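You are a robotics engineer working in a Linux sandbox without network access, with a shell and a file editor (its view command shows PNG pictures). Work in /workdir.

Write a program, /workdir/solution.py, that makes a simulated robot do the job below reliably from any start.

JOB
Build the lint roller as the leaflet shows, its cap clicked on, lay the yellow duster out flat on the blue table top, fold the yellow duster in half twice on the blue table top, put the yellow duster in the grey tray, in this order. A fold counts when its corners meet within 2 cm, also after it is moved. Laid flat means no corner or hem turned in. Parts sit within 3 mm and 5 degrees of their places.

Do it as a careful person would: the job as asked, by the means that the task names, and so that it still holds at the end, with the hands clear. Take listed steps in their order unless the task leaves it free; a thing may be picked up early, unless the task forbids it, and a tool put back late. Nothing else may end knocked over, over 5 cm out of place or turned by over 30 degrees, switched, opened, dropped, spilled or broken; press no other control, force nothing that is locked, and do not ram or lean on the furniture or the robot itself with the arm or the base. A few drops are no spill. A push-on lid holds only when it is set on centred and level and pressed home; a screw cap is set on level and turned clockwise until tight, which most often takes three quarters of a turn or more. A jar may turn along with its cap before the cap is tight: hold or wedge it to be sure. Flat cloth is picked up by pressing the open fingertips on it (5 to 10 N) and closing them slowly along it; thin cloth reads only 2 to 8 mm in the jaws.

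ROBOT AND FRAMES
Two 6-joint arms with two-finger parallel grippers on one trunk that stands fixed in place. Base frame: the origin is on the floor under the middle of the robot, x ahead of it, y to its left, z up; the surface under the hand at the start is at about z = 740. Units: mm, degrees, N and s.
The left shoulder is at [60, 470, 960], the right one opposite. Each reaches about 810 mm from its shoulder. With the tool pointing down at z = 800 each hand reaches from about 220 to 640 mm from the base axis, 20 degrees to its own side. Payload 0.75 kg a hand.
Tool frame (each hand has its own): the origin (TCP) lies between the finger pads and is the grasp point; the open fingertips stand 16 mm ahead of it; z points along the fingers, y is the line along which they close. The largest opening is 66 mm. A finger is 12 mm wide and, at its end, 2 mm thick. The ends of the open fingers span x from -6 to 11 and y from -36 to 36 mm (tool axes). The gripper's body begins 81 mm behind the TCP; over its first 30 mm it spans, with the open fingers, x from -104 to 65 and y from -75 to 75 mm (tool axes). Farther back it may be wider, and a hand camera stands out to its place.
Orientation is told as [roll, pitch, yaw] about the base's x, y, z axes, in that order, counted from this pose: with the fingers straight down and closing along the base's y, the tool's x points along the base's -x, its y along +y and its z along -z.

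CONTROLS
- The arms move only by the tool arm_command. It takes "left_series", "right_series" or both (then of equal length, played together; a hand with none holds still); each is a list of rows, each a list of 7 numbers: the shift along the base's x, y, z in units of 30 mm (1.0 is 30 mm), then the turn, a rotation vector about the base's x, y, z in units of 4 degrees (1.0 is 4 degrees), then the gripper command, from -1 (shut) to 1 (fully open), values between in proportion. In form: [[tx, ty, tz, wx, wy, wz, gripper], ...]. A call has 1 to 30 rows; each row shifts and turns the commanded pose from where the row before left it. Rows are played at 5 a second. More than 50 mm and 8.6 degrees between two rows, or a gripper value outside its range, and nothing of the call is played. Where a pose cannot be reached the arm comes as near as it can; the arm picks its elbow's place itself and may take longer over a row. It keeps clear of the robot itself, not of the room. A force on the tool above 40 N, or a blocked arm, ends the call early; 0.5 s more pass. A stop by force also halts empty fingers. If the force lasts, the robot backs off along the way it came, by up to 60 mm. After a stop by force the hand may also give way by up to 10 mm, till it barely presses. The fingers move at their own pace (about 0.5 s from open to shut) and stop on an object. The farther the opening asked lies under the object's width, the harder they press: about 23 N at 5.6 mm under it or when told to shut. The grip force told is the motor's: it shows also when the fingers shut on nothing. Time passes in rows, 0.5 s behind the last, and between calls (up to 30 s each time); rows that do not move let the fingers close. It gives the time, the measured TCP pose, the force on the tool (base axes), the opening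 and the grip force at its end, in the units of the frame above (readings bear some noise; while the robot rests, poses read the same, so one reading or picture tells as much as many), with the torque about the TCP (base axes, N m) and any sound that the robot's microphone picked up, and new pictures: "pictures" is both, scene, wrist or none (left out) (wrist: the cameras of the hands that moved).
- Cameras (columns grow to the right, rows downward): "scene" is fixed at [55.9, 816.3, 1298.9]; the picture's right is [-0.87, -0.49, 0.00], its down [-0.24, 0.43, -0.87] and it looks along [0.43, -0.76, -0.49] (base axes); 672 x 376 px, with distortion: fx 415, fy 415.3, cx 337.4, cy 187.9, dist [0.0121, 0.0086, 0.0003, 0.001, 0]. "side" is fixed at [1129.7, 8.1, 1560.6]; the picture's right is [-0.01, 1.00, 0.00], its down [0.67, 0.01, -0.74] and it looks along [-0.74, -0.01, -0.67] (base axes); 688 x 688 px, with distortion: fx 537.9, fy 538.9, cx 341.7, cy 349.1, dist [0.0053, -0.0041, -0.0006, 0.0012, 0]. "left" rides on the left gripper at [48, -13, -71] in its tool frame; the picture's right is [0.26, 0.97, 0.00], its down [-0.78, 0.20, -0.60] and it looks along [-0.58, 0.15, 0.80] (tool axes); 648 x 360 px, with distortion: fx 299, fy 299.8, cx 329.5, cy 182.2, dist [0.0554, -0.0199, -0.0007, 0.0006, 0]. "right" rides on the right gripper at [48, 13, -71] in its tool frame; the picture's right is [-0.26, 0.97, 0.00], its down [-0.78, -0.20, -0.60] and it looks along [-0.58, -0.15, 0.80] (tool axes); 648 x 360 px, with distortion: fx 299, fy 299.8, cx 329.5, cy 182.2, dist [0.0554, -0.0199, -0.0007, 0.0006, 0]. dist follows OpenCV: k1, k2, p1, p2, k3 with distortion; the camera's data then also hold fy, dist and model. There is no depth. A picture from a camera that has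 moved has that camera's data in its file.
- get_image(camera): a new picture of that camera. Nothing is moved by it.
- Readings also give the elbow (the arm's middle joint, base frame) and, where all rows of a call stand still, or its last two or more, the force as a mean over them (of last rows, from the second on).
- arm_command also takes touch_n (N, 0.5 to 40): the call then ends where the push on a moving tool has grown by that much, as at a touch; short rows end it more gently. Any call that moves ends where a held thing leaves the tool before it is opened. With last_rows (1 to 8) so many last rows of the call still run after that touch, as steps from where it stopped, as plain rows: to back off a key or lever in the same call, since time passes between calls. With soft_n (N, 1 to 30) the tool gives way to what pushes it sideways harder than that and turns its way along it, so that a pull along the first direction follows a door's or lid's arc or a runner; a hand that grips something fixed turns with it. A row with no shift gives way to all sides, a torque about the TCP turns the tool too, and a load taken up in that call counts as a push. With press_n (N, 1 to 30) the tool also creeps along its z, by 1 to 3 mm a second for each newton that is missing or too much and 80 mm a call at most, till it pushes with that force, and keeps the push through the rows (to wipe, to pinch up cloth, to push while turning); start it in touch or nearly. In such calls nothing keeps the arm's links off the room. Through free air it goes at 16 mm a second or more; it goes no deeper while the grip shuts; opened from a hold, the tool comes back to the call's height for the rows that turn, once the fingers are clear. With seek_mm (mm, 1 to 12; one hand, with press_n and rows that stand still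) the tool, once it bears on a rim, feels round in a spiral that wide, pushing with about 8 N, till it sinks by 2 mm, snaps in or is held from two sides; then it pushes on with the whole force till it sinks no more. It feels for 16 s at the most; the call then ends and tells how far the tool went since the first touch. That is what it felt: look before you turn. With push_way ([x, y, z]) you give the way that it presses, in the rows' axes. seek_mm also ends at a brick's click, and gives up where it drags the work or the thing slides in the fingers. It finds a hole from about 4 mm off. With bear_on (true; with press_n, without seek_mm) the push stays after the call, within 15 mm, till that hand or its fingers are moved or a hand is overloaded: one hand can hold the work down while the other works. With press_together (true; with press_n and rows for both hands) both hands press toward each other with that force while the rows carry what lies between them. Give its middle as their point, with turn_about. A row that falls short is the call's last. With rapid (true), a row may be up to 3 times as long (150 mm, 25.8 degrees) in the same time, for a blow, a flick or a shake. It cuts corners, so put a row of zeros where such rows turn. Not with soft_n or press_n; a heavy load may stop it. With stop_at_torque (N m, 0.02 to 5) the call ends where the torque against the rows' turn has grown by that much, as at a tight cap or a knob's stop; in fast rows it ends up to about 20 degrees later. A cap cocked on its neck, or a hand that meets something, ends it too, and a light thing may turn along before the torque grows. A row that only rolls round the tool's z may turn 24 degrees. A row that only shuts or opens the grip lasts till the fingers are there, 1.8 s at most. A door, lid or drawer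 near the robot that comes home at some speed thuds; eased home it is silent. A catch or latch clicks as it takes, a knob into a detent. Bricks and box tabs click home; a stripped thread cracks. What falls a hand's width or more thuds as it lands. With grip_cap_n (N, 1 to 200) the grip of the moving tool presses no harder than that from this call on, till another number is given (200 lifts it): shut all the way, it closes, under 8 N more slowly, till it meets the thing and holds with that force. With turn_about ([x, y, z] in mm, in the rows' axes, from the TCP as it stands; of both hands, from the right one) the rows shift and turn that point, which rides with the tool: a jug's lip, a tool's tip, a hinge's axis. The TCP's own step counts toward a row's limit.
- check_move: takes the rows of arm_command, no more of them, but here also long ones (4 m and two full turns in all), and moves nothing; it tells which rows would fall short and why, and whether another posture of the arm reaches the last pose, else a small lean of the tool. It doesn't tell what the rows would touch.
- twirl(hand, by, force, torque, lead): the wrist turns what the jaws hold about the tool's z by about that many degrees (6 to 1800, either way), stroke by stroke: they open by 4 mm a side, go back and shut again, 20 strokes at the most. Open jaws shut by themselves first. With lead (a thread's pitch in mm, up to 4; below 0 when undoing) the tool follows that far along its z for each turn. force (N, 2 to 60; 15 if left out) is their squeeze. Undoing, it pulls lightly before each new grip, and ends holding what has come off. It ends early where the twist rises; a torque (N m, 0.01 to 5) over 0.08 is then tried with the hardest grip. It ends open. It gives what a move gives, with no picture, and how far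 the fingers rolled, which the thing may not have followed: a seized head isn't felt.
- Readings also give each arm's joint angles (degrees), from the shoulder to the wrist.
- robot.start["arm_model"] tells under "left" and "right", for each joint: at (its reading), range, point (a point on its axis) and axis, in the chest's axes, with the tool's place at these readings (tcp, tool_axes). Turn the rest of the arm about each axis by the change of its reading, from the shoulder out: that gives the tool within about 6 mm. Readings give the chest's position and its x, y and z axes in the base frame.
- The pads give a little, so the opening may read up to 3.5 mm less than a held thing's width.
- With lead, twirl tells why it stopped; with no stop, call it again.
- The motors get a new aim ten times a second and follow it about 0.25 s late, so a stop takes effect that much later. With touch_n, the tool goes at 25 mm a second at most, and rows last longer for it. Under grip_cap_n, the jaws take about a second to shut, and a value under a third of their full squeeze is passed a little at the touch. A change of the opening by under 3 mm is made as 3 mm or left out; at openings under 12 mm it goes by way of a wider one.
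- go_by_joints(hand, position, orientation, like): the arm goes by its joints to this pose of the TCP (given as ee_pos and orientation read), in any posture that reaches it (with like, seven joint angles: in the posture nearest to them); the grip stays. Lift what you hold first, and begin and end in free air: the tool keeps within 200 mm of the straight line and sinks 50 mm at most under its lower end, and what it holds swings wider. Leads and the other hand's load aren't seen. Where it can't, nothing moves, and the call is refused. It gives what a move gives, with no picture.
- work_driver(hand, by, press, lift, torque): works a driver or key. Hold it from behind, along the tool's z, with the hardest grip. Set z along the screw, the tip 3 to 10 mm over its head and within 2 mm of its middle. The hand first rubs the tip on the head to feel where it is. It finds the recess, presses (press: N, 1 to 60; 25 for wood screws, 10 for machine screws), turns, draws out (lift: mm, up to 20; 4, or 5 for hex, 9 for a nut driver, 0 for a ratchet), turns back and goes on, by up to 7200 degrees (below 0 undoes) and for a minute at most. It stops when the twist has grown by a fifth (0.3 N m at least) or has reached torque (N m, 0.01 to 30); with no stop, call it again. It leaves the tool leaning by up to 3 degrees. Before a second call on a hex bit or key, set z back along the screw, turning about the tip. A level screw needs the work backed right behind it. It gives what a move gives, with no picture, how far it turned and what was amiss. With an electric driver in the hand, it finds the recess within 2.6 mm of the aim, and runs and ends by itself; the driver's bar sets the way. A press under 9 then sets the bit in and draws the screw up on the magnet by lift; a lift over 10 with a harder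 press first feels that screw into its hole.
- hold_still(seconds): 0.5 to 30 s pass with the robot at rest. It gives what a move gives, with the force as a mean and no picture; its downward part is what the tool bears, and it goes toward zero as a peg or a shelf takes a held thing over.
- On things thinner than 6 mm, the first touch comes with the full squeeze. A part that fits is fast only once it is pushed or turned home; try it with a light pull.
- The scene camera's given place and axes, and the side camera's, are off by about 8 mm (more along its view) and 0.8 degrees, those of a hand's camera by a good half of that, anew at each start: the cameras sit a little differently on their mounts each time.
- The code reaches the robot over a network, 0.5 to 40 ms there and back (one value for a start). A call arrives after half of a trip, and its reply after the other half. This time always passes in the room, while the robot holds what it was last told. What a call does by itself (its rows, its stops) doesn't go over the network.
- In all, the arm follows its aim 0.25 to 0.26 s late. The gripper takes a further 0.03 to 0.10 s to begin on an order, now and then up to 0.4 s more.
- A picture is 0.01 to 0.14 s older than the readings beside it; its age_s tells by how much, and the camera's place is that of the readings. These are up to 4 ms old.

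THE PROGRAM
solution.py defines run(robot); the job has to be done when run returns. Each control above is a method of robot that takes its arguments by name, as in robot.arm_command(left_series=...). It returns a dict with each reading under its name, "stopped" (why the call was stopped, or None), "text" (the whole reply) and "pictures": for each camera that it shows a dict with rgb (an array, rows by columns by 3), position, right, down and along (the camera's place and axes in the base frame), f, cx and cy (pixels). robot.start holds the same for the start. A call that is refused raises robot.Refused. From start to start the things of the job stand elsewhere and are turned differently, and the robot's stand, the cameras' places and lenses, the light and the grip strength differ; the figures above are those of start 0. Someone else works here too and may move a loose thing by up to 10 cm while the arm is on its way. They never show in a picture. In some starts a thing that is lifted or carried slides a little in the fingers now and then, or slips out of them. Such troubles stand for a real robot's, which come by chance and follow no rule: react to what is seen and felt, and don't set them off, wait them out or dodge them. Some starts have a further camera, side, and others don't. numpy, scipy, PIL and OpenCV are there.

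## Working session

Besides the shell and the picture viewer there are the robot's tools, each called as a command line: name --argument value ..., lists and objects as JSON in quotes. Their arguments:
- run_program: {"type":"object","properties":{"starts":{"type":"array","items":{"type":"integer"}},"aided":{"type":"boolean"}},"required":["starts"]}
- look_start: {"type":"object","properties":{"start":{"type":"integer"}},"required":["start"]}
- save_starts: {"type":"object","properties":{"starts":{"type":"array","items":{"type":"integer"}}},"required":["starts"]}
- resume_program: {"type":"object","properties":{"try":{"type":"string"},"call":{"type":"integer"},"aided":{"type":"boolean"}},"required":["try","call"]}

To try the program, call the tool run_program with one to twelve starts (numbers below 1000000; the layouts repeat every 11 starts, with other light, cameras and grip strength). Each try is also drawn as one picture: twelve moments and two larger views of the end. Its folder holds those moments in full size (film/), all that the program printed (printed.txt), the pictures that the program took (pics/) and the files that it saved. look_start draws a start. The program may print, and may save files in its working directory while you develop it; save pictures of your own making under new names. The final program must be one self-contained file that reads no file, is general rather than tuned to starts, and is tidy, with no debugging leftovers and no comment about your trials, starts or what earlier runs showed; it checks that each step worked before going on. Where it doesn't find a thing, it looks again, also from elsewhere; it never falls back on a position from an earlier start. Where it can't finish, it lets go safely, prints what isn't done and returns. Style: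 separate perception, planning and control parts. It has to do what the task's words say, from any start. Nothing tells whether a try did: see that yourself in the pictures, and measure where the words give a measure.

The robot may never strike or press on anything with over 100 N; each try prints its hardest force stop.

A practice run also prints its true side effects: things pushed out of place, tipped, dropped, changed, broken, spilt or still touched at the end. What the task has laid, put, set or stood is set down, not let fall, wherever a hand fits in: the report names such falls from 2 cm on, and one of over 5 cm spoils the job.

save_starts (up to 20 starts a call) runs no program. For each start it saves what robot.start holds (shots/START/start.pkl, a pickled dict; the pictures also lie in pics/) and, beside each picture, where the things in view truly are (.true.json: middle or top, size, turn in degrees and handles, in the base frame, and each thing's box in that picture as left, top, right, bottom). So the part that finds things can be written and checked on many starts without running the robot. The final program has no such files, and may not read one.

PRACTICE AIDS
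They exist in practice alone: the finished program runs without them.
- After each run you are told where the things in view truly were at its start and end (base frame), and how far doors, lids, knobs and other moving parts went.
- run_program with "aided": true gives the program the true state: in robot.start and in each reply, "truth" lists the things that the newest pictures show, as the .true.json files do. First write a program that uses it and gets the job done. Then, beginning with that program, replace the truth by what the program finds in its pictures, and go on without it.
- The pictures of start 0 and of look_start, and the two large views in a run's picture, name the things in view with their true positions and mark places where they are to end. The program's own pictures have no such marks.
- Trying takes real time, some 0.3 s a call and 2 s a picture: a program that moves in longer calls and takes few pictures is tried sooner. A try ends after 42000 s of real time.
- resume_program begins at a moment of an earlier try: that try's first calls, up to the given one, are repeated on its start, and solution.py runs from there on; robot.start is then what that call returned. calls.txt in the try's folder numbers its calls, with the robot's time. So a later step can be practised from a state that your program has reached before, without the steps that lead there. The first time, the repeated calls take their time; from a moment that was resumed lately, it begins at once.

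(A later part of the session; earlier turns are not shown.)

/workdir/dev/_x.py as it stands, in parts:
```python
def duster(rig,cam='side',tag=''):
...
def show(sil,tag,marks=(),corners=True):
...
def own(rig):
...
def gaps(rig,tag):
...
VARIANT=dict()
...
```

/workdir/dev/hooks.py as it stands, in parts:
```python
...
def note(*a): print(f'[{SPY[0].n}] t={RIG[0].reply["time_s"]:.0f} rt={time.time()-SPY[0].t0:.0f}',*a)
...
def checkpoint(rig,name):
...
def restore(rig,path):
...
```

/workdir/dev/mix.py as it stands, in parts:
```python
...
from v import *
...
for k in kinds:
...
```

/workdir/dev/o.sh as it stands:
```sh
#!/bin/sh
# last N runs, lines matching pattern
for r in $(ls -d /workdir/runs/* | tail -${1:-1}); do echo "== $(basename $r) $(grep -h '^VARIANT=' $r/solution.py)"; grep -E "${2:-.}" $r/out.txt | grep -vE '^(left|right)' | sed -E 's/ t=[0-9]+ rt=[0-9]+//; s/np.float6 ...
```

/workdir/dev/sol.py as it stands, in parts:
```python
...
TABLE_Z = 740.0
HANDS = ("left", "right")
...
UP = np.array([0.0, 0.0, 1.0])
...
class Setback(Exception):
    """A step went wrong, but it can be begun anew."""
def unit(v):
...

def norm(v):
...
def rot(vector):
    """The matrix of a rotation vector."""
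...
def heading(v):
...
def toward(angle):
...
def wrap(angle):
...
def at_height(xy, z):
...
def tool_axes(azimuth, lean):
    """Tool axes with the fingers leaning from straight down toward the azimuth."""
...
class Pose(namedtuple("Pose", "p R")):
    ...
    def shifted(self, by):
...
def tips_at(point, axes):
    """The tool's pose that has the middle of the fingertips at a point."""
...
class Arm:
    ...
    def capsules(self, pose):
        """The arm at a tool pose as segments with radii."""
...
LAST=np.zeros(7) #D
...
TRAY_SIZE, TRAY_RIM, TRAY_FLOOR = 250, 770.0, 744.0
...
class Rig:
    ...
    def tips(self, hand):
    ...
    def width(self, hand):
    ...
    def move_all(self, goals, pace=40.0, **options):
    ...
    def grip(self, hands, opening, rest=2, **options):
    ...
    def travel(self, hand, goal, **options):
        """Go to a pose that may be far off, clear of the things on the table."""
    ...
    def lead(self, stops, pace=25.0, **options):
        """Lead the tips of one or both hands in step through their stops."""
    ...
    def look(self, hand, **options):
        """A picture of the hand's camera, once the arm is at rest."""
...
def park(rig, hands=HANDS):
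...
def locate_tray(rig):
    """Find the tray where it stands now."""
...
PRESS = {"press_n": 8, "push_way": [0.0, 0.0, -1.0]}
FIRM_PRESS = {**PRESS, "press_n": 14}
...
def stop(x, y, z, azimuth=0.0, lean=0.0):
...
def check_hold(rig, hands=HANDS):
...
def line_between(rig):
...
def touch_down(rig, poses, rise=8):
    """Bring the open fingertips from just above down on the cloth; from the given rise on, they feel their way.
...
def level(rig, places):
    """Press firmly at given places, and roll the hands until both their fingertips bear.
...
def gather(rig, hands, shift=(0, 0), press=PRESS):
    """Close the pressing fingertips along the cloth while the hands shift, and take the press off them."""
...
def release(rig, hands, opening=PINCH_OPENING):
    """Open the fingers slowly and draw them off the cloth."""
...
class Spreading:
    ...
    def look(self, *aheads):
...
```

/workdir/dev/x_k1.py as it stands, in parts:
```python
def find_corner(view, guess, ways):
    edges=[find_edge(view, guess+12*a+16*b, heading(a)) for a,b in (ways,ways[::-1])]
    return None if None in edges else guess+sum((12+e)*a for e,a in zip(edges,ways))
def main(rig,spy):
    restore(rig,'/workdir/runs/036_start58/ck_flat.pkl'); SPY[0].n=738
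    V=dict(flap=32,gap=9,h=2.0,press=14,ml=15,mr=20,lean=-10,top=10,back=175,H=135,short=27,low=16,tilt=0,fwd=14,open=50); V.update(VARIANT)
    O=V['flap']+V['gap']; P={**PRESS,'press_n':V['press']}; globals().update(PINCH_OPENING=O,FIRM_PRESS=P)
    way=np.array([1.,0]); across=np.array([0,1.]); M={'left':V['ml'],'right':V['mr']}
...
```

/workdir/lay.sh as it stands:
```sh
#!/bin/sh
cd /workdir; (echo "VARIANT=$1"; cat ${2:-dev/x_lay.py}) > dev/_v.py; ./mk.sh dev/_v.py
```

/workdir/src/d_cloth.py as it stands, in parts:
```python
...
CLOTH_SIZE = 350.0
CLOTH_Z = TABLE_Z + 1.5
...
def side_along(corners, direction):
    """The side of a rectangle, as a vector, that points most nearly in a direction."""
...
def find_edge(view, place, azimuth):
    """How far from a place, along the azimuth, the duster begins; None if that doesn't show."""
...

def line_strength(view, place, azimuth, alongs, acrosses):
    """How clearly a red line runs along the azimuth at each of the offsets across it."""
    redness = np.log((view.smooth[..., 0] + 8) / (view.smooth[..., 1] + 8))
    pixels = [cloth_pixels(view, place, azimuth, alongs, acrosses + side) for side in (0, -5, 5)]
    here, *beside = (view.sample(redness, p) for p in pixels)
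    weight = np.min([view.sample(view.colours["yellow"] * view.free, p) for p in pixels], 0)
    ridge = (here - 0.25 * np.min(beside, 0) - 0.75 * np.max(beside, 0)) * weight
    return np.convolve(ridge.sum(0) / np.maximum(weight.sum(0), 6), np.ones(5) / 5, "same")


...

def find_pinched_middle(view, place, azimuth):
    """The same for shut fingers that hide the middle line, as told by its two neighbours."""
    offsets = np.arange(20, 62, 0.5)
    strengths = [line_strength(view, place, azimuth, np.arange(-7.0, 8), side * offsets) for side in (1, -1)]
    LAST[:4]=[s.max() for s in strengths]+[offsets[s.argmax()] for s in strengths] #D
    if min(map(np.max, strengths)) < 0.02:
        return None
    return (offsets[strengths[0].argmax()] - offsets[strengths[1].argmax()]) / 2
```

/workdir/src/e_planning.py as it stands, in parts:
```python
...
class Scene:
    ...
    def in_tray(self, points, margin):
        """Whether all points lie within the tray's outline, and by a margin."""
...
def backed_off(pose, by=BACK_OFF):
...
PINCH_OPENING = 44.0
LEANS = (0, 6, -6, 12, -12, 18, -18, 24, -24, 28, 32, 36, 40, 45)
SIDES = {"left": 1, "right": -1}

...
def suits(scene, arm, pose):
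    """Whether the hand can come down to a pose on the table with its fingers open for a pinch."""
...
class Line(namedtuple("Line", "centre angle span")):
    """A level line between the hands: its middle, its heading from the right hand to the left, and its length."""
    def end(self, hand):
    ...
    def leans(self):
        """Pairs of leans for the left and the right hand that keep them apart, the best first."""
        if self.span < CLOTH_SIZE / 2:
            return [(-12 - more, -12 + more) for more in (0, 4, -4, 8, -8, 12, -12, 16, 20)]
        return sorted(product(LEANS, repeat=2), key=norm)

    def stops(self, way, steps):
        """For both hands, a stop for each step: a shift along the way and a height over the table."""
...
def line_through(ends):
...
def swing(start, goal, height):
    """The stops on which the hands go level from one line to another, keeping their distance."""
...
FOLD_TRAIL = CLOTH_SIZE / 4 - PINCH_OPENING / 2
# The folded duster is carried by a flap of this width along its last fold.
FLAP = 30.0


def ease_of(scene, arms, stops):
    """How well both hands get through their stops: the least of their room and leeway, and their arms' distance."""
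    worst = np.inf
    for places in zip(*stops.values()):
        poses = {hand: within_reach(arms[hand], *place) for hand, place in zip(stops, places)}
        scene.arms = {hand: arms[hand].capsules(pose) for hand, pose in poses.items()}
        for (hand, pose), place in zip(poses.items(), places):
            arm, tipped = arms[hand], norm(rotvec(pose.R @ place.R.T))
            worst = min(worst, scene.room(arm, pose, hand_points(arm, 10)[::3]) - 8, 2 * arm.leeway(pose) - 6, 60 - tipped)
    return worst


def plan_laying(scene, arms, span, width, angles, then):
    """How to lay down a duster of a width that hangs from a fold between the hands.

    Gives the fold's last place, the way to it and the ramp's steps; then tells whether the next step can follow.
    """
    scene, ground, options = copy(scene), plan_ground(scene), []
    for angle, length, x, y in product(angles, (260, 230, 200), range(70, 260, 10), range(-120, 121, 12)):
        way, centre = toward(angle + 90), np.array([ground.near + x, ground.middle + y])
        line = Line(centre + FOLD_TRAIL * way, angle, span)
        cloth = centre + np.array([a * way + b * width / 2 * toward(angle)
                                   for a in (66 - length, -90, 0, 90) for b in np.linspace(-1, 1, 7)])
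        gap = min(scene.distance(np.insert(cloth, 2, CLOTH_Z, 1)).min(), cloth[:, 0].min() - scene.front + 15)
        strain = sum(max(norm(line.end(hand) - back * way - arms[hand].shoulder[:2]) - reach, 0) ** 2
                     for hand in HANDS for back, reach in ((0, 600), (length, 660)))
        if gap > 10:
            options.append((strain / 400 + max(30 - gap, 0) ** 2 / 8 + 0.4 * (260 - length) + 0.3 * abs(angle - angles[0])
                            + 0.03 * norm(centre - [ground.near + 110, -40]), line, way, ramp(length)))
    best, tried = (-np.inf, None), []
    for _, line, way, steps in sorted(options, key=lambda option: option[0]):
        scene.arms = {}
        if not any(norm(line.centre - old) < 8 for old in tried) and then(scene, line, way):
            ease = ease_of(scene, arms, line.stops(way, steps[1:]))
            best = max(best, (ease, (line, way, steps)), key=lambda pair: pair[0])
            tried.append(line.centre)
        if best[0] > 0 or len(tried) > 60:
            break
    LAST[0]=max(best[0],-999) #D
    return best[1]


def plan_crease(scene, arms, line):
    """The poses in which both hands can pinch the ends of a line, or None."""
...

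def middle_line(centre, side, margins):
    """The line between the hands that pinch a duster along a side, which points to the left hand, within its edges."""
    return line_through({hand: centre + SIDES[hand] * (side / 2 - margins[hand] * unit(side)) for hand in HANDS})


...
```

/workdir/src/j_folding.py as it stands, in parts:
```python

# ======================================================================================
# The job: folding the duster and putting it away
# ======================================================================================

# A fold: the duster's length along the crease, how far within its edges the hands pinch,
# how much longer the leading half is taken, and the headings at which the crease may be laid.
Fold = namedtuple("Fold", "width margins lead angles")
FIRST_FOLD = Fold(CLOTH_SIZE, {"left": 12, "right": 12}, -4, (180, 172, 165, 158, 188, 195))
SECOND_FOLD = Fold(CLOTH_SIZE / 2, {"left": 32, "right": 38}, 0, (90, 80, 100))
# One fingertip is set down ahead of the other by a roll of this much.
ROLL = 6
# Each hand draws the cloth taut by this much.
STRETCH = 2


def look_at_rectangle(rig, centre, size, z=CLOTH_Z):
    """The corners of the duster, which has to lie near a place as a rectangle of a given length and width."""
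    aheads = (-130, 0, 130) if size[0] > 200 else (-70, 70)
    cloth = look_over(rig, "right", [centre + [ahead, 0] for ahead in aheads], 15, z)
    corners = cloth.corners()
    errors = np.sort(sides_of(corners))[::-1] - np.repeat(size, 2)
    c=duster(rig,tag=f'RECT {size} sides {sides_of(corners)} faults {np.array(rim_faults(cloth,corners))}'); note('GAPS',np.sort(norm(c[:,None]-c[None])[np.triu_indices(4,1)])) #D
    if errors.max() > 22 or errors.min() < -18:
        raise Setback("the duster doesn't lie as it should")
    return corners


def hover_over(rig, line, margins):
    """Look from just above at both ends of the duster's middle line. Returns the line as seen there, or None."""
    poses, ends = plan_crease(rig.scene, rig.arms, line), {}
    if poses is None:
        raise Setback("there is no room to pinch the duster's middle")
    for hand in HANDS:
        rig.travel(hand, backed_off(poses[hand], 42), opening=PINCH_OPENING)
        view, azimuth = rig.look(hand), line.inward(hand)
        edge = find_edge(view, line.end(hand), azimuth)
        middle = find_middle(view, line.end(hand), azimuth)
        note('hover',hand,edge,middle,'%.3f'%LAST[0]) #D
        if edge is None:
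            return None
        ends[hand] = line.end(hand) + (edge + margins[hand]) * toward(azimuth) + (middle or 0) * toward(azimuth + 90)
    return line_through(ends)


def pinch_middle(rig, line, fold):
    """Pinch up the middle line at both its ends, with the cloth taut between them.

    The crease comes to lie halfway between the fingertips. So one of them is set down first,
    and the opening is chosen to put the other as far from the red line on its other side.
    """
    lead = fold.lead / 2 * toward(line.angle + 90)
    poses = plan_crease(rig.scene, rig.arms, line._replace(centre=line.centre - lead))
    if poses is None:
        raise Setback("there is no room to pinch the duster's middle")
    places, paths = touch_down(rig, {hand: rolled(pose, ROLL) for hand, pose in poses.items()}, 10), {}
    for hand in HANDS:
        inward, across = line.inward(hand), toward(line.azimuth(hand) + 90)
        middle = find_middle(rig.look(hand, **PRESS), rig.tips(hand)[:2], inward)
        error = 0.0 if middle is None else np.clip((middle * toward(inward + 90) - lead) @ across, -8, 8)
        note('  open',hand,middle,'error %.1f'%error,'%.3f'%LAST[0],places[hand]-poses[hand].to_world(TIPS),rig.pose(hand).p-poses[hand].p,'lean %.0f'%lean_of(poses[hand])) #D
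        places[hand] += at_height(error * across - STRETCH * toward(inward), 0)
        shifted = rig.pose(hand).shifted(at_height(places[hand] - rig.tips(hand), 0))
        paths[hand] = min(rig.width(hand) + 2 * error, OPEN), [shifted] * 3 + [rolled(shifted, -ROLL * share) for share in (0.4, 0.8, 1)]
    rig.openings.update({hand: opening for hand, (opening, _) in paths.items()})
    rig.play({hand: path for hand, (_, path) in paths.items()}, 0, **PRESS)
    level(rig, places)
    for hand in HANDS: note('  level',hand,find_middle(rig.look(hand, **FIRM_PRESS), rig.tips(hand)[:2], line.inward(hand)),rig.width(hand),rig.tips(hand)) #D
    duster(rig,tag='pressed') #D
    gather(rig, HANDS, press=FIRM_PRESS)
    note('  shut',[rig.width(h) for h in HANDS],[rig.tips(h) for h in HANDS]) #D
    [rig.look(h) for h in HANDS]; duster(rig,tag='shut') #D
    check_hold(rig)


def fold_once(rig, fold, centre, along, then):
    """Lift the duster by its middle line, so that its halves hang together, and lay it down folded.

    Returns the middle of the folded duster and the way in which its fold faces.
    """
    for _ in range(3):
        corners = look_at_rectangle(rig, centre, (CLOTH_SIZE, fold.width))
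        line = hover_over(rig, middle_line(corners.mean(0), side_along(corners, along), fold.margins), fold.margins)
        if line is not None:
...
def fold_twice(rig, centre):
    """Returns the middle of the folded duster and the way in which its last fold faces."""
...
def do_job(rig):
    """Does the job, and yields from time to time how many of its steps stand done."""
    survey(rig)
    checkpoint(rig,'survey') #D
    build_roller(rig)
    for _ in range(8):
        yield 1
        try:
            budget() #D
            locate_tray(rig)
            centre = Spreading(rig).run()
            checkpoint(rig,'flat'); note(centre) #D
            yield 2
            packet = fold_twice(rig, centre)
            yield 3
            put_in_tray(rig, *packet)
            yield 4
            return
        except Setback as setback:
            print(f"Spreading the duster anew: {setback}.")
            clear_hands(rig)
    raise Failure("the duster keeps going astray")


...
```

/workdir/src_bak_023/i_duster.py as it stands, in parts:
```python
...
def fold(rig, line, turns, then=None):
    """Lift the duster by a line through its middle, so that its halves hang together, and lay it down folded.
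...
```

View /workdir/view/m.png

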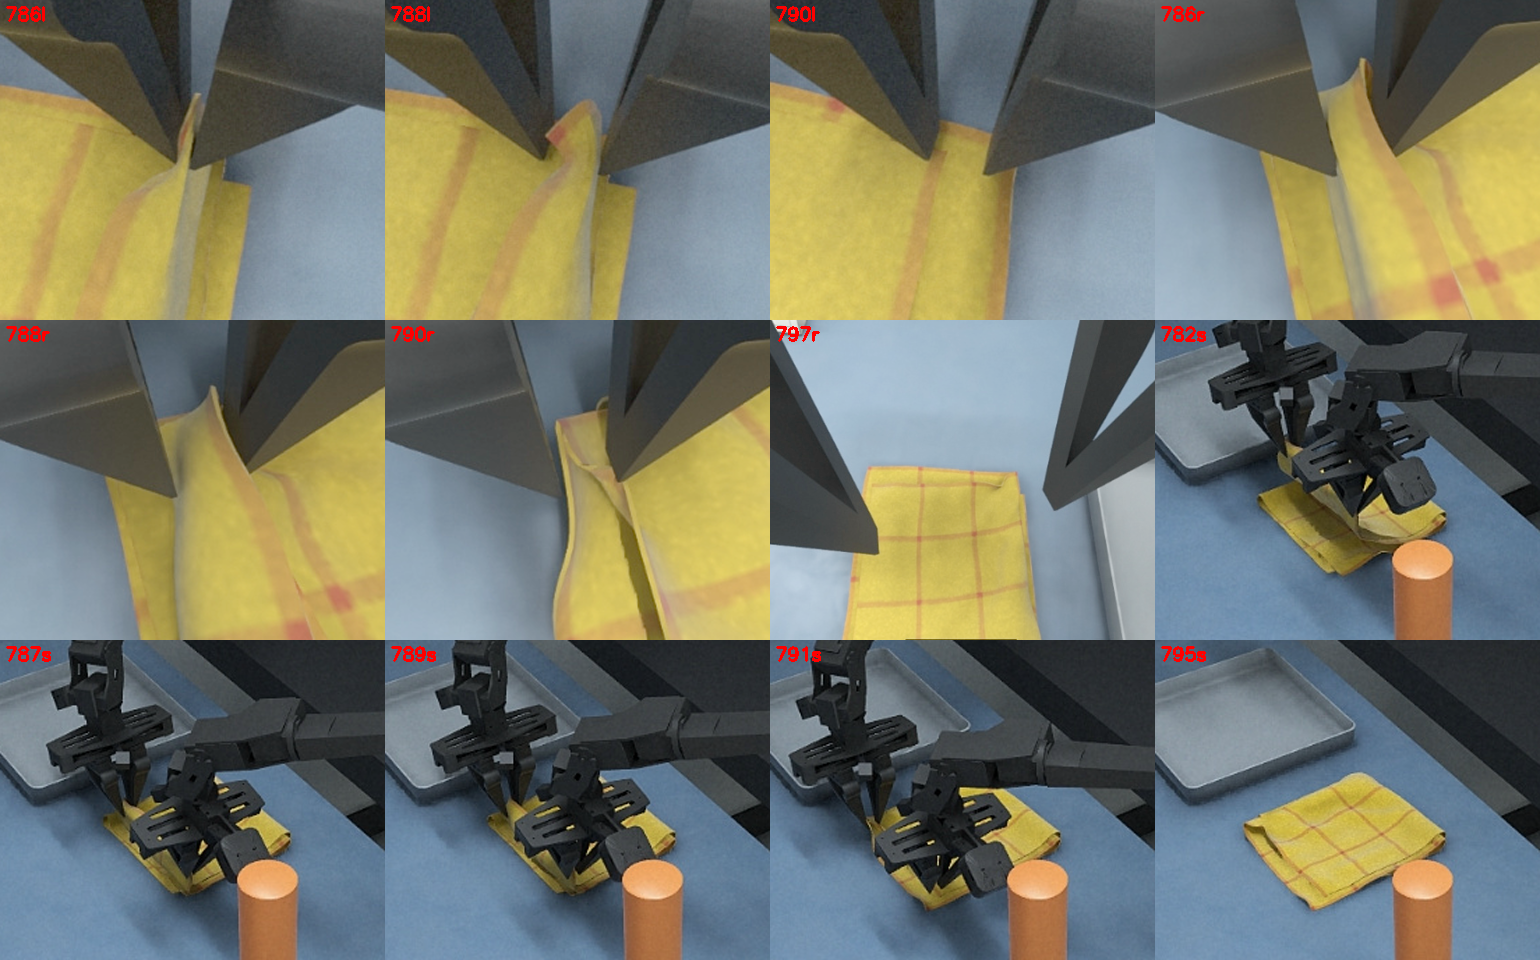

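```bash
cd /workdir && cp -r src src_bak_066 && cat dev/ed.py && cat dev/hooks.py && python3 - <<'EOF'
import re
p='/workdir/src/j_folding.py'; s=open(p).read()
tail=s[s.index('# ======================================================================================\n# The job as a whole'):]
pinch=s[s.index('def look_at_rectangle'):s.index('def fold_once')]
head='''

# ======================================================================================
# The job: folding the duster and putting it away
# ======================================================================================

# How far within the duster's edges the hands pinch its middle line, and how far they keep off that line.
CREASE_MARGIN = 12
CREASE_OFFSETS = {"left": -2.0, "right": -2.0}
# One fingertip is set down ahead of the other by a roll of this much.
ROLL = 6
# Each hand draws the cloth taut by this much.
STRETCH = 2
# A flap comes to lie this much farther than it is long, as the layers take up their slack.
FLAP_GAIN = 14
LANDING = [(-84, 140), (-39, 105), (-16, 75), (-4, 40), (0, 20)]
SWEEP = 36
EDGE_PRESS = FIRM_PRESS


'''
pinch=pinch.replace('def hover_over(rig, line, margins):','def hover_over(rig, line):').replace('margins[hand]) * toward(azimuth)','CREASE_MARGIN) * toward(azimuth)')
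pinch=pinch.replace('def pinch_middle(rig, line, fold):','def pinch_middle(rig, line):')
pinch=pinch.replace('''    lead = fold.lead / 2 * toward(line.angle + 90)
    poses = plan_crease(rig.scene, rig.arms, line._replace(centre=line.centre - lead))
''','''    offsets = {hand: CREASE_OFFSETS[hand] * toward(line.angle + 90) for hand in HANDS}
    poses = plan_crease(rig.scene, rig.arms, line_through({hand: line.end(hand) - offsets[hand] for hand in HANDS}))
''').replace('toward(inward + 90) - lead) @ across','toward(inward + 90) - offsets[hand]) @ across')
body='''def fold_first(rig, centre):
    """Lift the duster by its middle line, so that its halves hang together, and lay it down as a strip.

    Returns the middle of the strip, which points away from the robot.
    """
    for _ in range(3):
        corners = look_at_rectangle(rig, centre, (CLOTH_SIZE, CLOTH_SIZE))
        side = side_along(corners, toward(90))
        line = hover_over(rig, Line(corners.mean(0), heading(side), norm(side) - 2 * CREASE_MARGIN))
        if line is not None:
            break
        park(rig)
    else:
        raise Setback("the duster's edges don't show")
    laying = plan_laying(rig.scene, rig.arms, line.span)
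    note('crease',line.centre,round(line.angle),round(line.span),laying and (laying[0].centre,laying[0].angle,laying[2][1][0]),round(LAST[0])) #D
    if laying is None:
        raise Setback("there is no room to fold the duster")
    laid, way, steps = laying
    pinch_middle(rig, line)
    line = line_between(rig)._replace(span=line.span - 2)
    line, (back, height) = line._replace(angle=laid.angle + wrap(line.angle - laid.angle)), steps[0]
    rig.lead(line.stops(way, [(0, 60), (0, height)]), 15)
    check_hold(rig)
    duster(rig,tag=f'lifted {[rig.width(h) for h in HANDS]}') #D
    rig.lead(swing(line, laid._replace(centre=laid.centre + back * way), height), 20, rest=3)
    duster(rig,tag='turned') #D
    rig.lead(laid.stops(way, steps[1:]), 15)
    duster(rig,tag='folded') #D
    check_hold(rig)
    release(rig, HANDS, 20)
    park(rig)
    return laid.centre - FOLD_TRAIL * way


def see_corner(rig, hand, guess, ways, **options):
    """Where a hand's camera shows a corner of the duster whose sides run two given ways."""
    corner = find_corner(rig.look(hand, **options), guess, ways)
    note('  corner',hand,guess,corner) #D
    if corner is None:
        raise Setback("a corner of the duster doesn't show")
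    return corner


def take_end(rig, corners):
    """Take both layers of the strip at its near corners, each hand with a flap standing between its fingers.

    Returns the way along the strip, and how far the corners lie behind and beside the gripped points.
    """
    way = unit(side_along(corners, toward(0)))
    ends = strip_end(corners, -way)
    ways = {hand: (way, -side * toward(heading(way) + 90)) for hand, side in SIDES.items()}
    for hand in HANDS:
        poses = plan_end_grip(rig.scene, rig.arms, ends, way)
        if poses is None:
            raise Setback("there is no room to take the duster's end")
        rig.travel(hand, backed_off(poses[hand], 42), opening=PINCH_OPENING)
        ends[hand] = see_corner(rig, hand, ends[hand], ways[hand])
    level(rig, touch_down(rig, plan_end_grip(rig.scene, rig.arms, ends, way) or poses, 10))
    overhangs = {}
    for hand in HANDS:
        corner = see_corner(rig, hand, ends[hand], ways[hand], **FIRM_PRESS)
        overhangs[hand] = np.array(ways[hand]) @ (rig.tips(hand)[:2] + PINCH_OPENING / 2 * way - corner)
    span = line_between(rig).span
    note('  overhangs',overhangs,'span %.0f'%span); duster(rig,tag=f'pressed {rig.tips("left")}') #D
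    gather(rig, HANDS, PINCH_OPENING / 2 * way, EDGE_PRESS)
    [rig.look(h) for h in HANDS]; duster(rig,tag=f'shut {rig.tips("left")}') #D
    check_hold(rig)
    return line_between(rig)._replace(span=span), overhangs


def fold_second(rig, centre):
    """Carry the strip's near end over onto its far end. Returns the middle of the folded duster."""
    line, overhangs = take_end(rig, look_at_rectangle(rig, centre, (CLOTH_SIZE, CLOTH_SIZE / 2)))
    # The strip is first drawn toward the robot, which brings its far end within easy reach.
    way = toward(line.angle - 90)
    back = (DRAW_BACK - line.centre[0]) / way[0]
    rig.lead(line.stops(way, [(0, 45), (-15, 135), (back, 135), (back + 110, 150)]), 12)
    check_hold(rig)
    checkpoint(rig,'upright'); note(line,overhangs); duster(rig,tag='upright') #D
    ends = {hand: line.end(hand) + (back + 267) * way + side * overhangs[hand][1] * toward(line.angle)
            for hand, side in SIDES.items()}
    for steps in (LANDING[:3], LANDING[2:3], LANDING[3:], LANDING[4:]):
        if rig.tips("left")[2] > TABLE_Z + 50:
            ends = {hand: see_corner(rig, hand, ends[hand], (-way, -side * toward(line.angle))) for hand, side in SIDES.items()}
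        goal = landing_line(ends, overhangs, line.span)
        rig.lead(goal.stops(toward(goal.angle - 90), steps), 8, rest=0)
        duster(rig,tag=f'landing {rig.tips("left")} {rig.tips("right")} {goal.end("left")} {goal.end("right")}') #D
    check_hold(rig)
    [rig.look(h) for h in HANDS] #D
    sweep_off(rig, HANDS, way)
    park(rig)
    return line_through(ends).centre - CLOTH_SIZE / 4 * way


def sweep_off(rig, hands, way):
    """Let go of standing flaps, and stroke them flat along a way."""
    rig.grip(hands, 14, 3, gradually=True)
    rig.move_all({hand: rig.pose(hand).shifted(at_height(SWEEP * way, 0)) for hand in hands}, 4)
    [rig.look(h) for h in hands] #D
    rig.move_all({hand: rig.pose(hand).shifted(at_height(10 * way, 60)) for hand in hands}, 8)


def put_in_tray(rig, centre):
    """Take the folded duster by the fold that faces the tray, and draw it in over the tray's wall."""
    locate_tray(rig)
    tray = rig.scene.tray
    way = -tray.R[:2, 1]
    for _ in range(4):
        corners = look_at_rectangle(rig, centre, (CLOTH_SIZE / 2,) * 2, CLOTH_Z + 6)
        inward = unit(side_along(corners, -way))
        pose = edge_stance(corners[np.argsort(corners @ inward)[:2]].mean(0), inward, 7, heading(inward) - 90, 0)
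        if not suits(rig.scene, rig.arms["right"], pose):
            raise Setback("there is no room to take the folded duster")
        rig.travel("right", pose.shifted(50 * UP), opening=PINCH_OPENING)
        touch_down(rig, {"right": pose}, 16)
        rig.look('right',**PRESS) #D
        gather(rig, ["right"], PINCH_OPENING / 2 * inward)
        rig.look('right'); gaps(rig,f'scooped {rig.width("right")}') #D
        if 2.5 < rig.width("right") < 9:
            break
        sweep_off(rig, ["right"], -inward)
    else:
        raise Setback("the folded duster can't be picked up")
    first, last = rig.tips("right")[:2], tray.p[:2] + (CLOTH_SIZE / 4 - FLAP + 5) * way
    rig.lead({"right": [stop(*place, TABLE_Z + height, heading(way) + 90) for place, height in (
        (first + 15 * way, 35), (first + 45 * way, 58), (last - 110 * way, 58), (last - 60 * way, 45), (last, 26))]}, 10)
    check_hold(rig, ["right"])
    gaps(rig,'in') #D
    sweep_off(rig, ["right"], way)
    corners = look_at_rectangle(rig, tray.p[:2], (CLOTH_SIZE / 2,) * 2, TRAY_FLOOR + 8)
    note('INTRAY',corners-tray.p[:2]) #D
    if not rig.scene.in_tray(corners, 0):
        raise Setback("the duster doesn't lie within the tray")


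'''
tail=tail.replace('''            packet = fold_twice(rig, centre)
            yield 3
            put_in_tray(rig, *packet)''','''            centre = fold_first(rig, centre)
            checkpoint(rig,'fold1'); note(centre) #D
            centre = fold_second(rig, centre)
            checkpoint(rig,'fold2'); note(centre) #D
            yield 3
            put_in_tray(rig, centre)''')
pinch=pinch.replace("""note('GAPS',np.sort(norm(c[:,None]-c[None])[np.triu_indices(4,1)])) #D""","""note('GAPS',np.sort(norm(c[:,None,:2]-c[None,:,:2])[np.triu_indices(4,1)]).round()) #D""")
open(p,'w').write(head+pinch+body+tail)

p='/workdir/src/e_planning.py'; s=open(p).read()
s=s[:s.index('def middle_line(')]+'''def edge_stance(edge, inward, tilt, azimuth, lean):
    """The tool's pose with one fingertip a flap's width within an edge of the duster and the other, lower, outside it."""
    return tips_at(at_height(edge + (FLAP - PINCH_OPENING / 2) * inward, TABLE_Z),
                   rot(tilt * at_height(toward(heading(inward) - 90), 0)) @ tool_axes(azimuth, lean))


def strip_end(corners, way):
    """The two corners of a strip that lie farthest along a way, by the hand on whose side they lie."""
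    return dict(zip(HANDS, sorted(corners[np.argsort(corners @ way)[2:]], key=lambda corner: -corner[1])))


def plan_end_grip(scene, arms, ends, way):
    """The poses in which both hands, back to back, can take the corners at the near end of a strip; or None."""
    scene, across = copy(scene), toward(heading(way) + 90)
    scene.arms = {}
    poses = {hand: edge_stance(ends[hand] - side * END_MARGINS[hand] * across, way, 3, heading(way) + 90 * side, BACK_LEAN)
             for hand, side in SIDES.items()}
    return poses if all(suits(scene, arms[hand], poses[hand]) for hand in HANDS) else None


def landing_line(ends, overhangs, span):
    """Where to set down the carried end of a strip so that its corners come to lie on those of the far end."""
    angle = line_through(ends).angle
    left, right = (ends[hand] - (overhangs[hand][0] + FLAP_GAIN) * toward(angle - 90) for hand in HANDS)
    angle = heading(left - right)
    return Line(left - (overhangs["left"][1] + span / 2) * toward(angle), angle, span)


def can_fold_again(scene, arms, centre, way):
    """Whether a strip that lies along a way, give or take a little, can be taken at its near end and carried over."""
    across = toward(heading(way) + 90)
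    for miss in product((-9, 9), repeat=2):
        ends = {hand: centre + miss - CLOTH_SIZE / 2 * way + side * CLOTH_SIZE / 4 * across for hand, side in SIDES.items()}
        if plan_end_grip(scene, arms, ends, way) is None:
            return False
    line = line_through({hand: ends[hand] - side * END_MARGINS[hand] * across for hand, side in SIDES.items()})
    back = (DRAW_BACK - line.centre[0]) / way[0]
    return ease_of(copy(scene), arms, line.stops(way, [(back, 135), (back + 260, 20)]), False) > 0
'''
s=s.replace('''def plan_laying(scene, arms, span, width, angles, then):
    """How to lay down a duster of a width that hangs from a fold between the hands.

    Gives the fold's last place, the way to it and the ramp's steps; then tells whether the next step can follow.
    """''','''def plan_laying(scene, arms, span):
    """How to lay down the duster that hangs from a fold between the hands, so that it can be folded again.

    Gives the fold's last place, the way to it and the ramp's steps.
    """''')
s=s.replace('product(angles, (260, 230, 200)','product((180, 172, 165, 158, 188, 195), (260, 230, 200)').replace('b * width / 2 * toward(angle)','b * CLOTH_SIZE / 2 * toward(angle)').replace('abs(angle - angles[0])','abs(angle - 180)')
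s=s.replace('''for old in tried) and then(scene, line, way):''','''for old in tried) and can_fold_again(
                scene, arms, line.centre - FOLD_TRAIL * way, toward(line.angle + 180)):''')
s=s.replace('''# The folded duster is carried by a flap of this width along its last fold.
FLAP = 30.0
''','''# The folded duster is carried by a flap of this width along an edge.
FLAP = 32.0
# How far within the strip's hems and its fold the hands take its end, and the x to which they first draw it.
END_MARGINS = {"left": 15, "right": 30}
DRAW_BACK = 185.0
''')
s=s.replace('''            return [(-12 - more, -12 + more) for more in (0, 4, -4, 8, -8, 12, -12, 16, 20)]''','''            return [(BACK_LEAN, BACK_LEAN)]''').replace('''SIDES = {"left": 1, "right": -1}''','''BACK_LEAN = -11
SIDES = {"left": 1, "right": -1}''')
s=s.replace('def ease_of(scene, arms, stops):','def ease_of(scene, arms, stops, apart=True):').replace('''        scene.arms = {hand: arms[hand].capsules(pose) for hand, pose in poses.items()}
        for (hand''','''        scene.arms = {hand: arms[hand].capsules(pose) for hand, pose in poses.items() if apart}
        for (hand''')
open(p,'w').write(s)

p='/workdir/src/d_cloth.py'; s=open(p).read()
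s=s[:s.index('def find_pinched_middle')].rstrip()+'\n'
s=s.replace('def line_strength(','''def find_corner(view, guess, ways):
    """The duster's corner near a guessed place, from which its sides run two given ways; None if it doesn't show."""
    edges = [find_edge(view, guess + 12 * a + 16 * b, heading(a)) for a, b in (ways, ways[::-1])]
    return None if None in edges else guess + sum((12 + edge) * way for edge, way in zip(edges, ways))


def line_strength(''')
open(p,'w').write(s)
EOF
cat > dev/x_n1.py <<'EOF'
def main(rig,spy):
    V=dict(ck='036_start58/ck_flat',steps='12t',centre=None); V.update(VARIANT); globals().update({k:v for k,v in V.items() if k.isupper()})
    restore(rig,f'/workdir/runs/{V["ck"]}.pkl'); centre=np.array(V['centre']) if V['centre'] else own(rig).mean(0)
    try:
        if '1' in V['steps']: centre=fold_first(rig,centre); checkpoint(rig,'fold1'); note(centre); gaps(rig,'=FOLD1')
        if '2' in V['steps']: centre=fold_second(rig,centre); checkpoint(rig,'fold2'); note(centre); gaps(rig,'=FOLD2')
        if 't' in V['steps']: put_in_tray(rig,centre); gaps(rig,'=TRAY')
    except Setback as e: note('SETBACK',e)
EOF
./lay.sh "dict()" dev/x_n1.py
```

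```text
def sub(f,a,b,n=1):
    f='/workdir/src/'+f; s=open(f).read(); assert s.count(a)>=1,(f,a); open(f,'w').write(s.replace(a,b,n))
def cut(f,a,b,new=''):
    f='/workdir/src/'+f; s=open(f).read(); i=s.index(a); j=len(s) if b is None else s.index(b,i); open(f,'w').write(s[:i]+new+s[j:])


# ---------------- development hooks (never in the final file) ----------------
import sys, pickle, time, traceback, os
np.set_printoptions(suppress=True, linewidth=200, precision=1)
NAMES={'lint roller handle':'stand','bearing ring':'ring','roller drum':'drum','fresh lint roll':'roll','roller end cap':'cap','roller cover':'cover','yellow duster':'duster','grey tray':'tray','leaflet':'leaflet'}
class Spy:
    def __init__(s, robot):
        s.r=robot; s.start=robot.start; s.Refused=robot.Refused; s.log=[]; s.truth={}; s.n=0; s.t0=time.time(); s.keep('start',{},robot.start)
    def keep(s,name,kw,r):
        d={k:v for k,v in r.items() if k!='text'}; d['call']=name; d['n']=s.n; d['kw']=kw
        f=sys._getframe(2); tags=[]
        while f and f.f_code.co_name!='run': tags.append(f.f_code.co_name); f=f.f_back
        d['tag']='/'.join(tags[::-1])
        if RIG[0] is not None: d['arms']={h:(a.offsets.copy(),tuple(a.mount)) for h,a in RIG[0].arms.items()}
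        if d.get('pictures'): d['pictures']={c:{**p,'rgb':cv2.imencode('.jpg',np.asarray(p['rgb']),[1,95,cv2.IMWRITE_JPEG_SAMPLING_FACTOR,cv2.IMWRITE_JPEG_SAMPLING_FACTOR_444])[1]} for c,p in d['pictures'].items()}
        s.log.append(d)
        for t in r.get('truth',[]):
            if t['name'] in NAMES: s.truth[NAMES[t['name']]]=t
        if r.get('stopped') or r.get('heard'): print(f'  [{s.n}] {d["tag"]} stop:',r.get('stopped'),'| sound:',r.get('heard'))
    def __getattr__(s,name):
        def call(**kw):
            r=getattr(s.r,name)(**kw); s.n+=1; s.keep(name,kw,r); return r
        return call
RIG=[None]; SPY=[None]
def note(*a): print(f'[{SPY[0].n}] t={RIG[0].reply["time_s"]:.0f} rt={time.time()-SPY[0].t0:.0f}',*a)
def plain(x):
    if isinstance(x,Body): return ('B',x.name,tuple(x.pose))
    if isinstance(x,Pose): return ('P',tuple(x))
    return x
def unplain(x):
    if isinstance(x,tuple) and isinstance(x[0],str): return Body(x[1],Pose(*x[2])) if x[0]=='B' else Pose(*x[1])
    return x
def checkpoint(rig,name):
    st=dict(n=SPY[0].n,arms={h:(a.offsets,tuple(a.mount)) for h,a in rig.arms.items()},openings=dict(rig.openings),held={h:plain(b) for h,b in rig.held.items()},
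            bodies={n:plain(b) for n,b in rig.scene.bodies.items()},leaflet=plain(rig.scene.leaflet),tray=plain(rig.scene.tray),front=rig.scene.front)
    pickle.dump(st,open(f'ck_{name}.pkl','wb')); note('checkpoint',name)
def restore(rig,path):
    st=pickle.load(open(path,'rb'))
    for h,(o,m) in st['arms'].items(): rig.arms[h].offsets=o; rig.arms[h].mount=Pose(*m)
    rig.openings=st['openings']; rig.held={h:unplain(b) for h,b in st['held'].items()}
    rig.scene.bodies={n:unplain(b) for n,b in st['bodies'].items()}; rig.scene.leaflet=unplain(st['leaflet']); rig.scene.tray=unplain(st['tray'])
    SPY[0].n=st['n']; rig.scene.front=st.get('front') or rig.scene.bodies['stand'].pose.p[0]-280
def run(robot):
    sys.stdout=open('out.txt','w',buffering=1)
    spy=SPY[0]=Spy(robot); rig=RIG[0]=Rig(spy)
    try: main(rig,spy)
    except Exception: traceback.print_exc(file=sys.stdout)
    pickle.dump(spy.log,open('log.pkl','wb'))
built
```

resume_program --try "036_start58" --call 703 --aided true

```text
start 58: the program ran to its end; ended at 1173 s after 54 calls; force stops 0; side effects: none; picture: runs/067_start58/film.png
truly, at the start (base frame, mm): roller drum middle [322.0, 168.0, 784.0], turned -48.0 degrees; bearing ring middle [306.0, 338.0, 746.0], turned -147.0 degrees; fresh lint roll middle [402.0, 222.0, 790.0], turned 15.0 degrees; roller cover middle [610.0, 371.0, 802.0], turned -35.0 degrees; roller end cap middle [212.0, 192.0, 749.0], turned 137.0 degrees; yellow duster middle [517.0, -117.0, 762.0], its own corners [[605.0, -31.0, 768.0], [506.0, -91.0, 741.0], [398.0, -151.0, 741.0], [585.0, -128.0, 768.0]], 20% lying open; blue table top top [560.0, -45.0, 740.0], turned -90.0 degrees; tray top [390.0, -390.0, 744.0], turned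 -90.0 degrees; lint roller handle middle [490.0, 225.0, 849.0], turned -90.0 degrees
truly, at the end (base frame, mm): roller cover middle [488.0, 224.0, 903.0], turned 15.0 degrees; yellow duster middle [464.0, -64.0, 743.0], its own corners [[280.0, 28.0, 746.0], [632.0, 33.0, 743.0], [652.0, -4.0, 743.0], [294.0, 15.0, 741.0]], 52% lying open; blue table top top [560.0, -45.0, 740.0], turned -90.0 degrees; tray top [390.0, -390.0, 744.0], turned -90.0 degrees; lint roller handle middle [489.0, 225.0, 849.0], turned -90.0 degrees; grey tray middle [390.0, -390.0, 755.0], turned -90.0 degrees
```

```bash
cd /workdir && dev/o.sh 1 . 230; tail -5 runs/$(ls runs | tail -1)/printed.txt
```

```text
== 067_start58 VARIANT=dict()
RECT (350.0, 350.0) sides [349.1 351.8 354.2 356.9] faults [2.3 4.4] [[582, 126, 746], [574, -223, 743], [222, -223, 741], [229, 133, 741]] open 1.0 top 749.0 
GAPS [349. 352. 353. 356. 496. 501.]
hover left -12.5 -6.5 0.120
hover right -16.0 4.0 0.130
crease [395.4 -51.7] 88 332 (([ 456. , -133.5]), 180, -200) -24
  open left -1.5 error -3.5 0.132 [-0.3  1.  11.3] [ 3.7 -3.9  5.3] lean 0
  open right 3.0 error -5.0 0.141 [ 0.2 -0.3 11.2] [3.4 4.  4.4] lean 0
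level left 2.0:-36:2 1.3:-23:2 0.4:-6:2
level right 1.7:-49:1 0.8:-22:1 0.0:6:1
  level left 1.5 36.6 [395.9 115.8 742.4]
  level right -3.5 34.0 [ 383.7 -219.1  741.3]
pressed [[578, 126, 746], [571, -223, 743], [224, -223, 741], [230, 133, 741]] open 0.98 top 749.0 
  gathered [2.3, 2.0] [([396.7, 115. , 742.4]), ([ 383.5, -218.2,  741.3])]
  shut [2.3, 2.0] [([391.1, 116.3, 746.9]), ([ 380.4, -219.2,  750.7])]
shut [[555, 130, 746], [555, -221, 743], [248, -234, 741], [237, 123, 741]] open 0.89 top 762.0 
lifted [2.3, 2.0] [[418, 126, 769], [412, -220, 777], [404, -234, 793], [405, 119, 768]] open 0.1 top 946.0 
turned [[280, 91, 782], [626, 122, 775], [644, 82, 786], [287, 77, 783]] open 0.1 top 957.0 
folded [[280, 28, 746], [633, 33, 743], [652, -4, 743], [294, 15, 741]] open 0.49 top 773.0 
checkpoint fold1
[456. -68.]
=FOLD1 [[280, 28, 746], [632, 33, 743], [652, -4, 743], [294, 15, 741]] open 0.52 top 764.0 
GAPS [ 19.  42. 338. 352. 359. 373.] rel [[-184, 10, 3], [168, 15, 0], [188, -22, 0], [-170, -3, -2]]
RECT (350.0, 175.0) sides [358.7 190.9 372.7 174.1] faults [21.1 18.3] [[280, 28, 746], [632, 33, 743], [652, -4, 743], [294, 15, 741]] open 0.52 top 764.0 
GAPS [ 19.  42. 338. 352. 359. 373.]
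SETBACK the duster doesn't lie as it should
```

```bash
cd /workdir && python3 dev/mix.py left:0/,right:3/,side:1/ 5 >/dev/null
```

```text
(no output)
```

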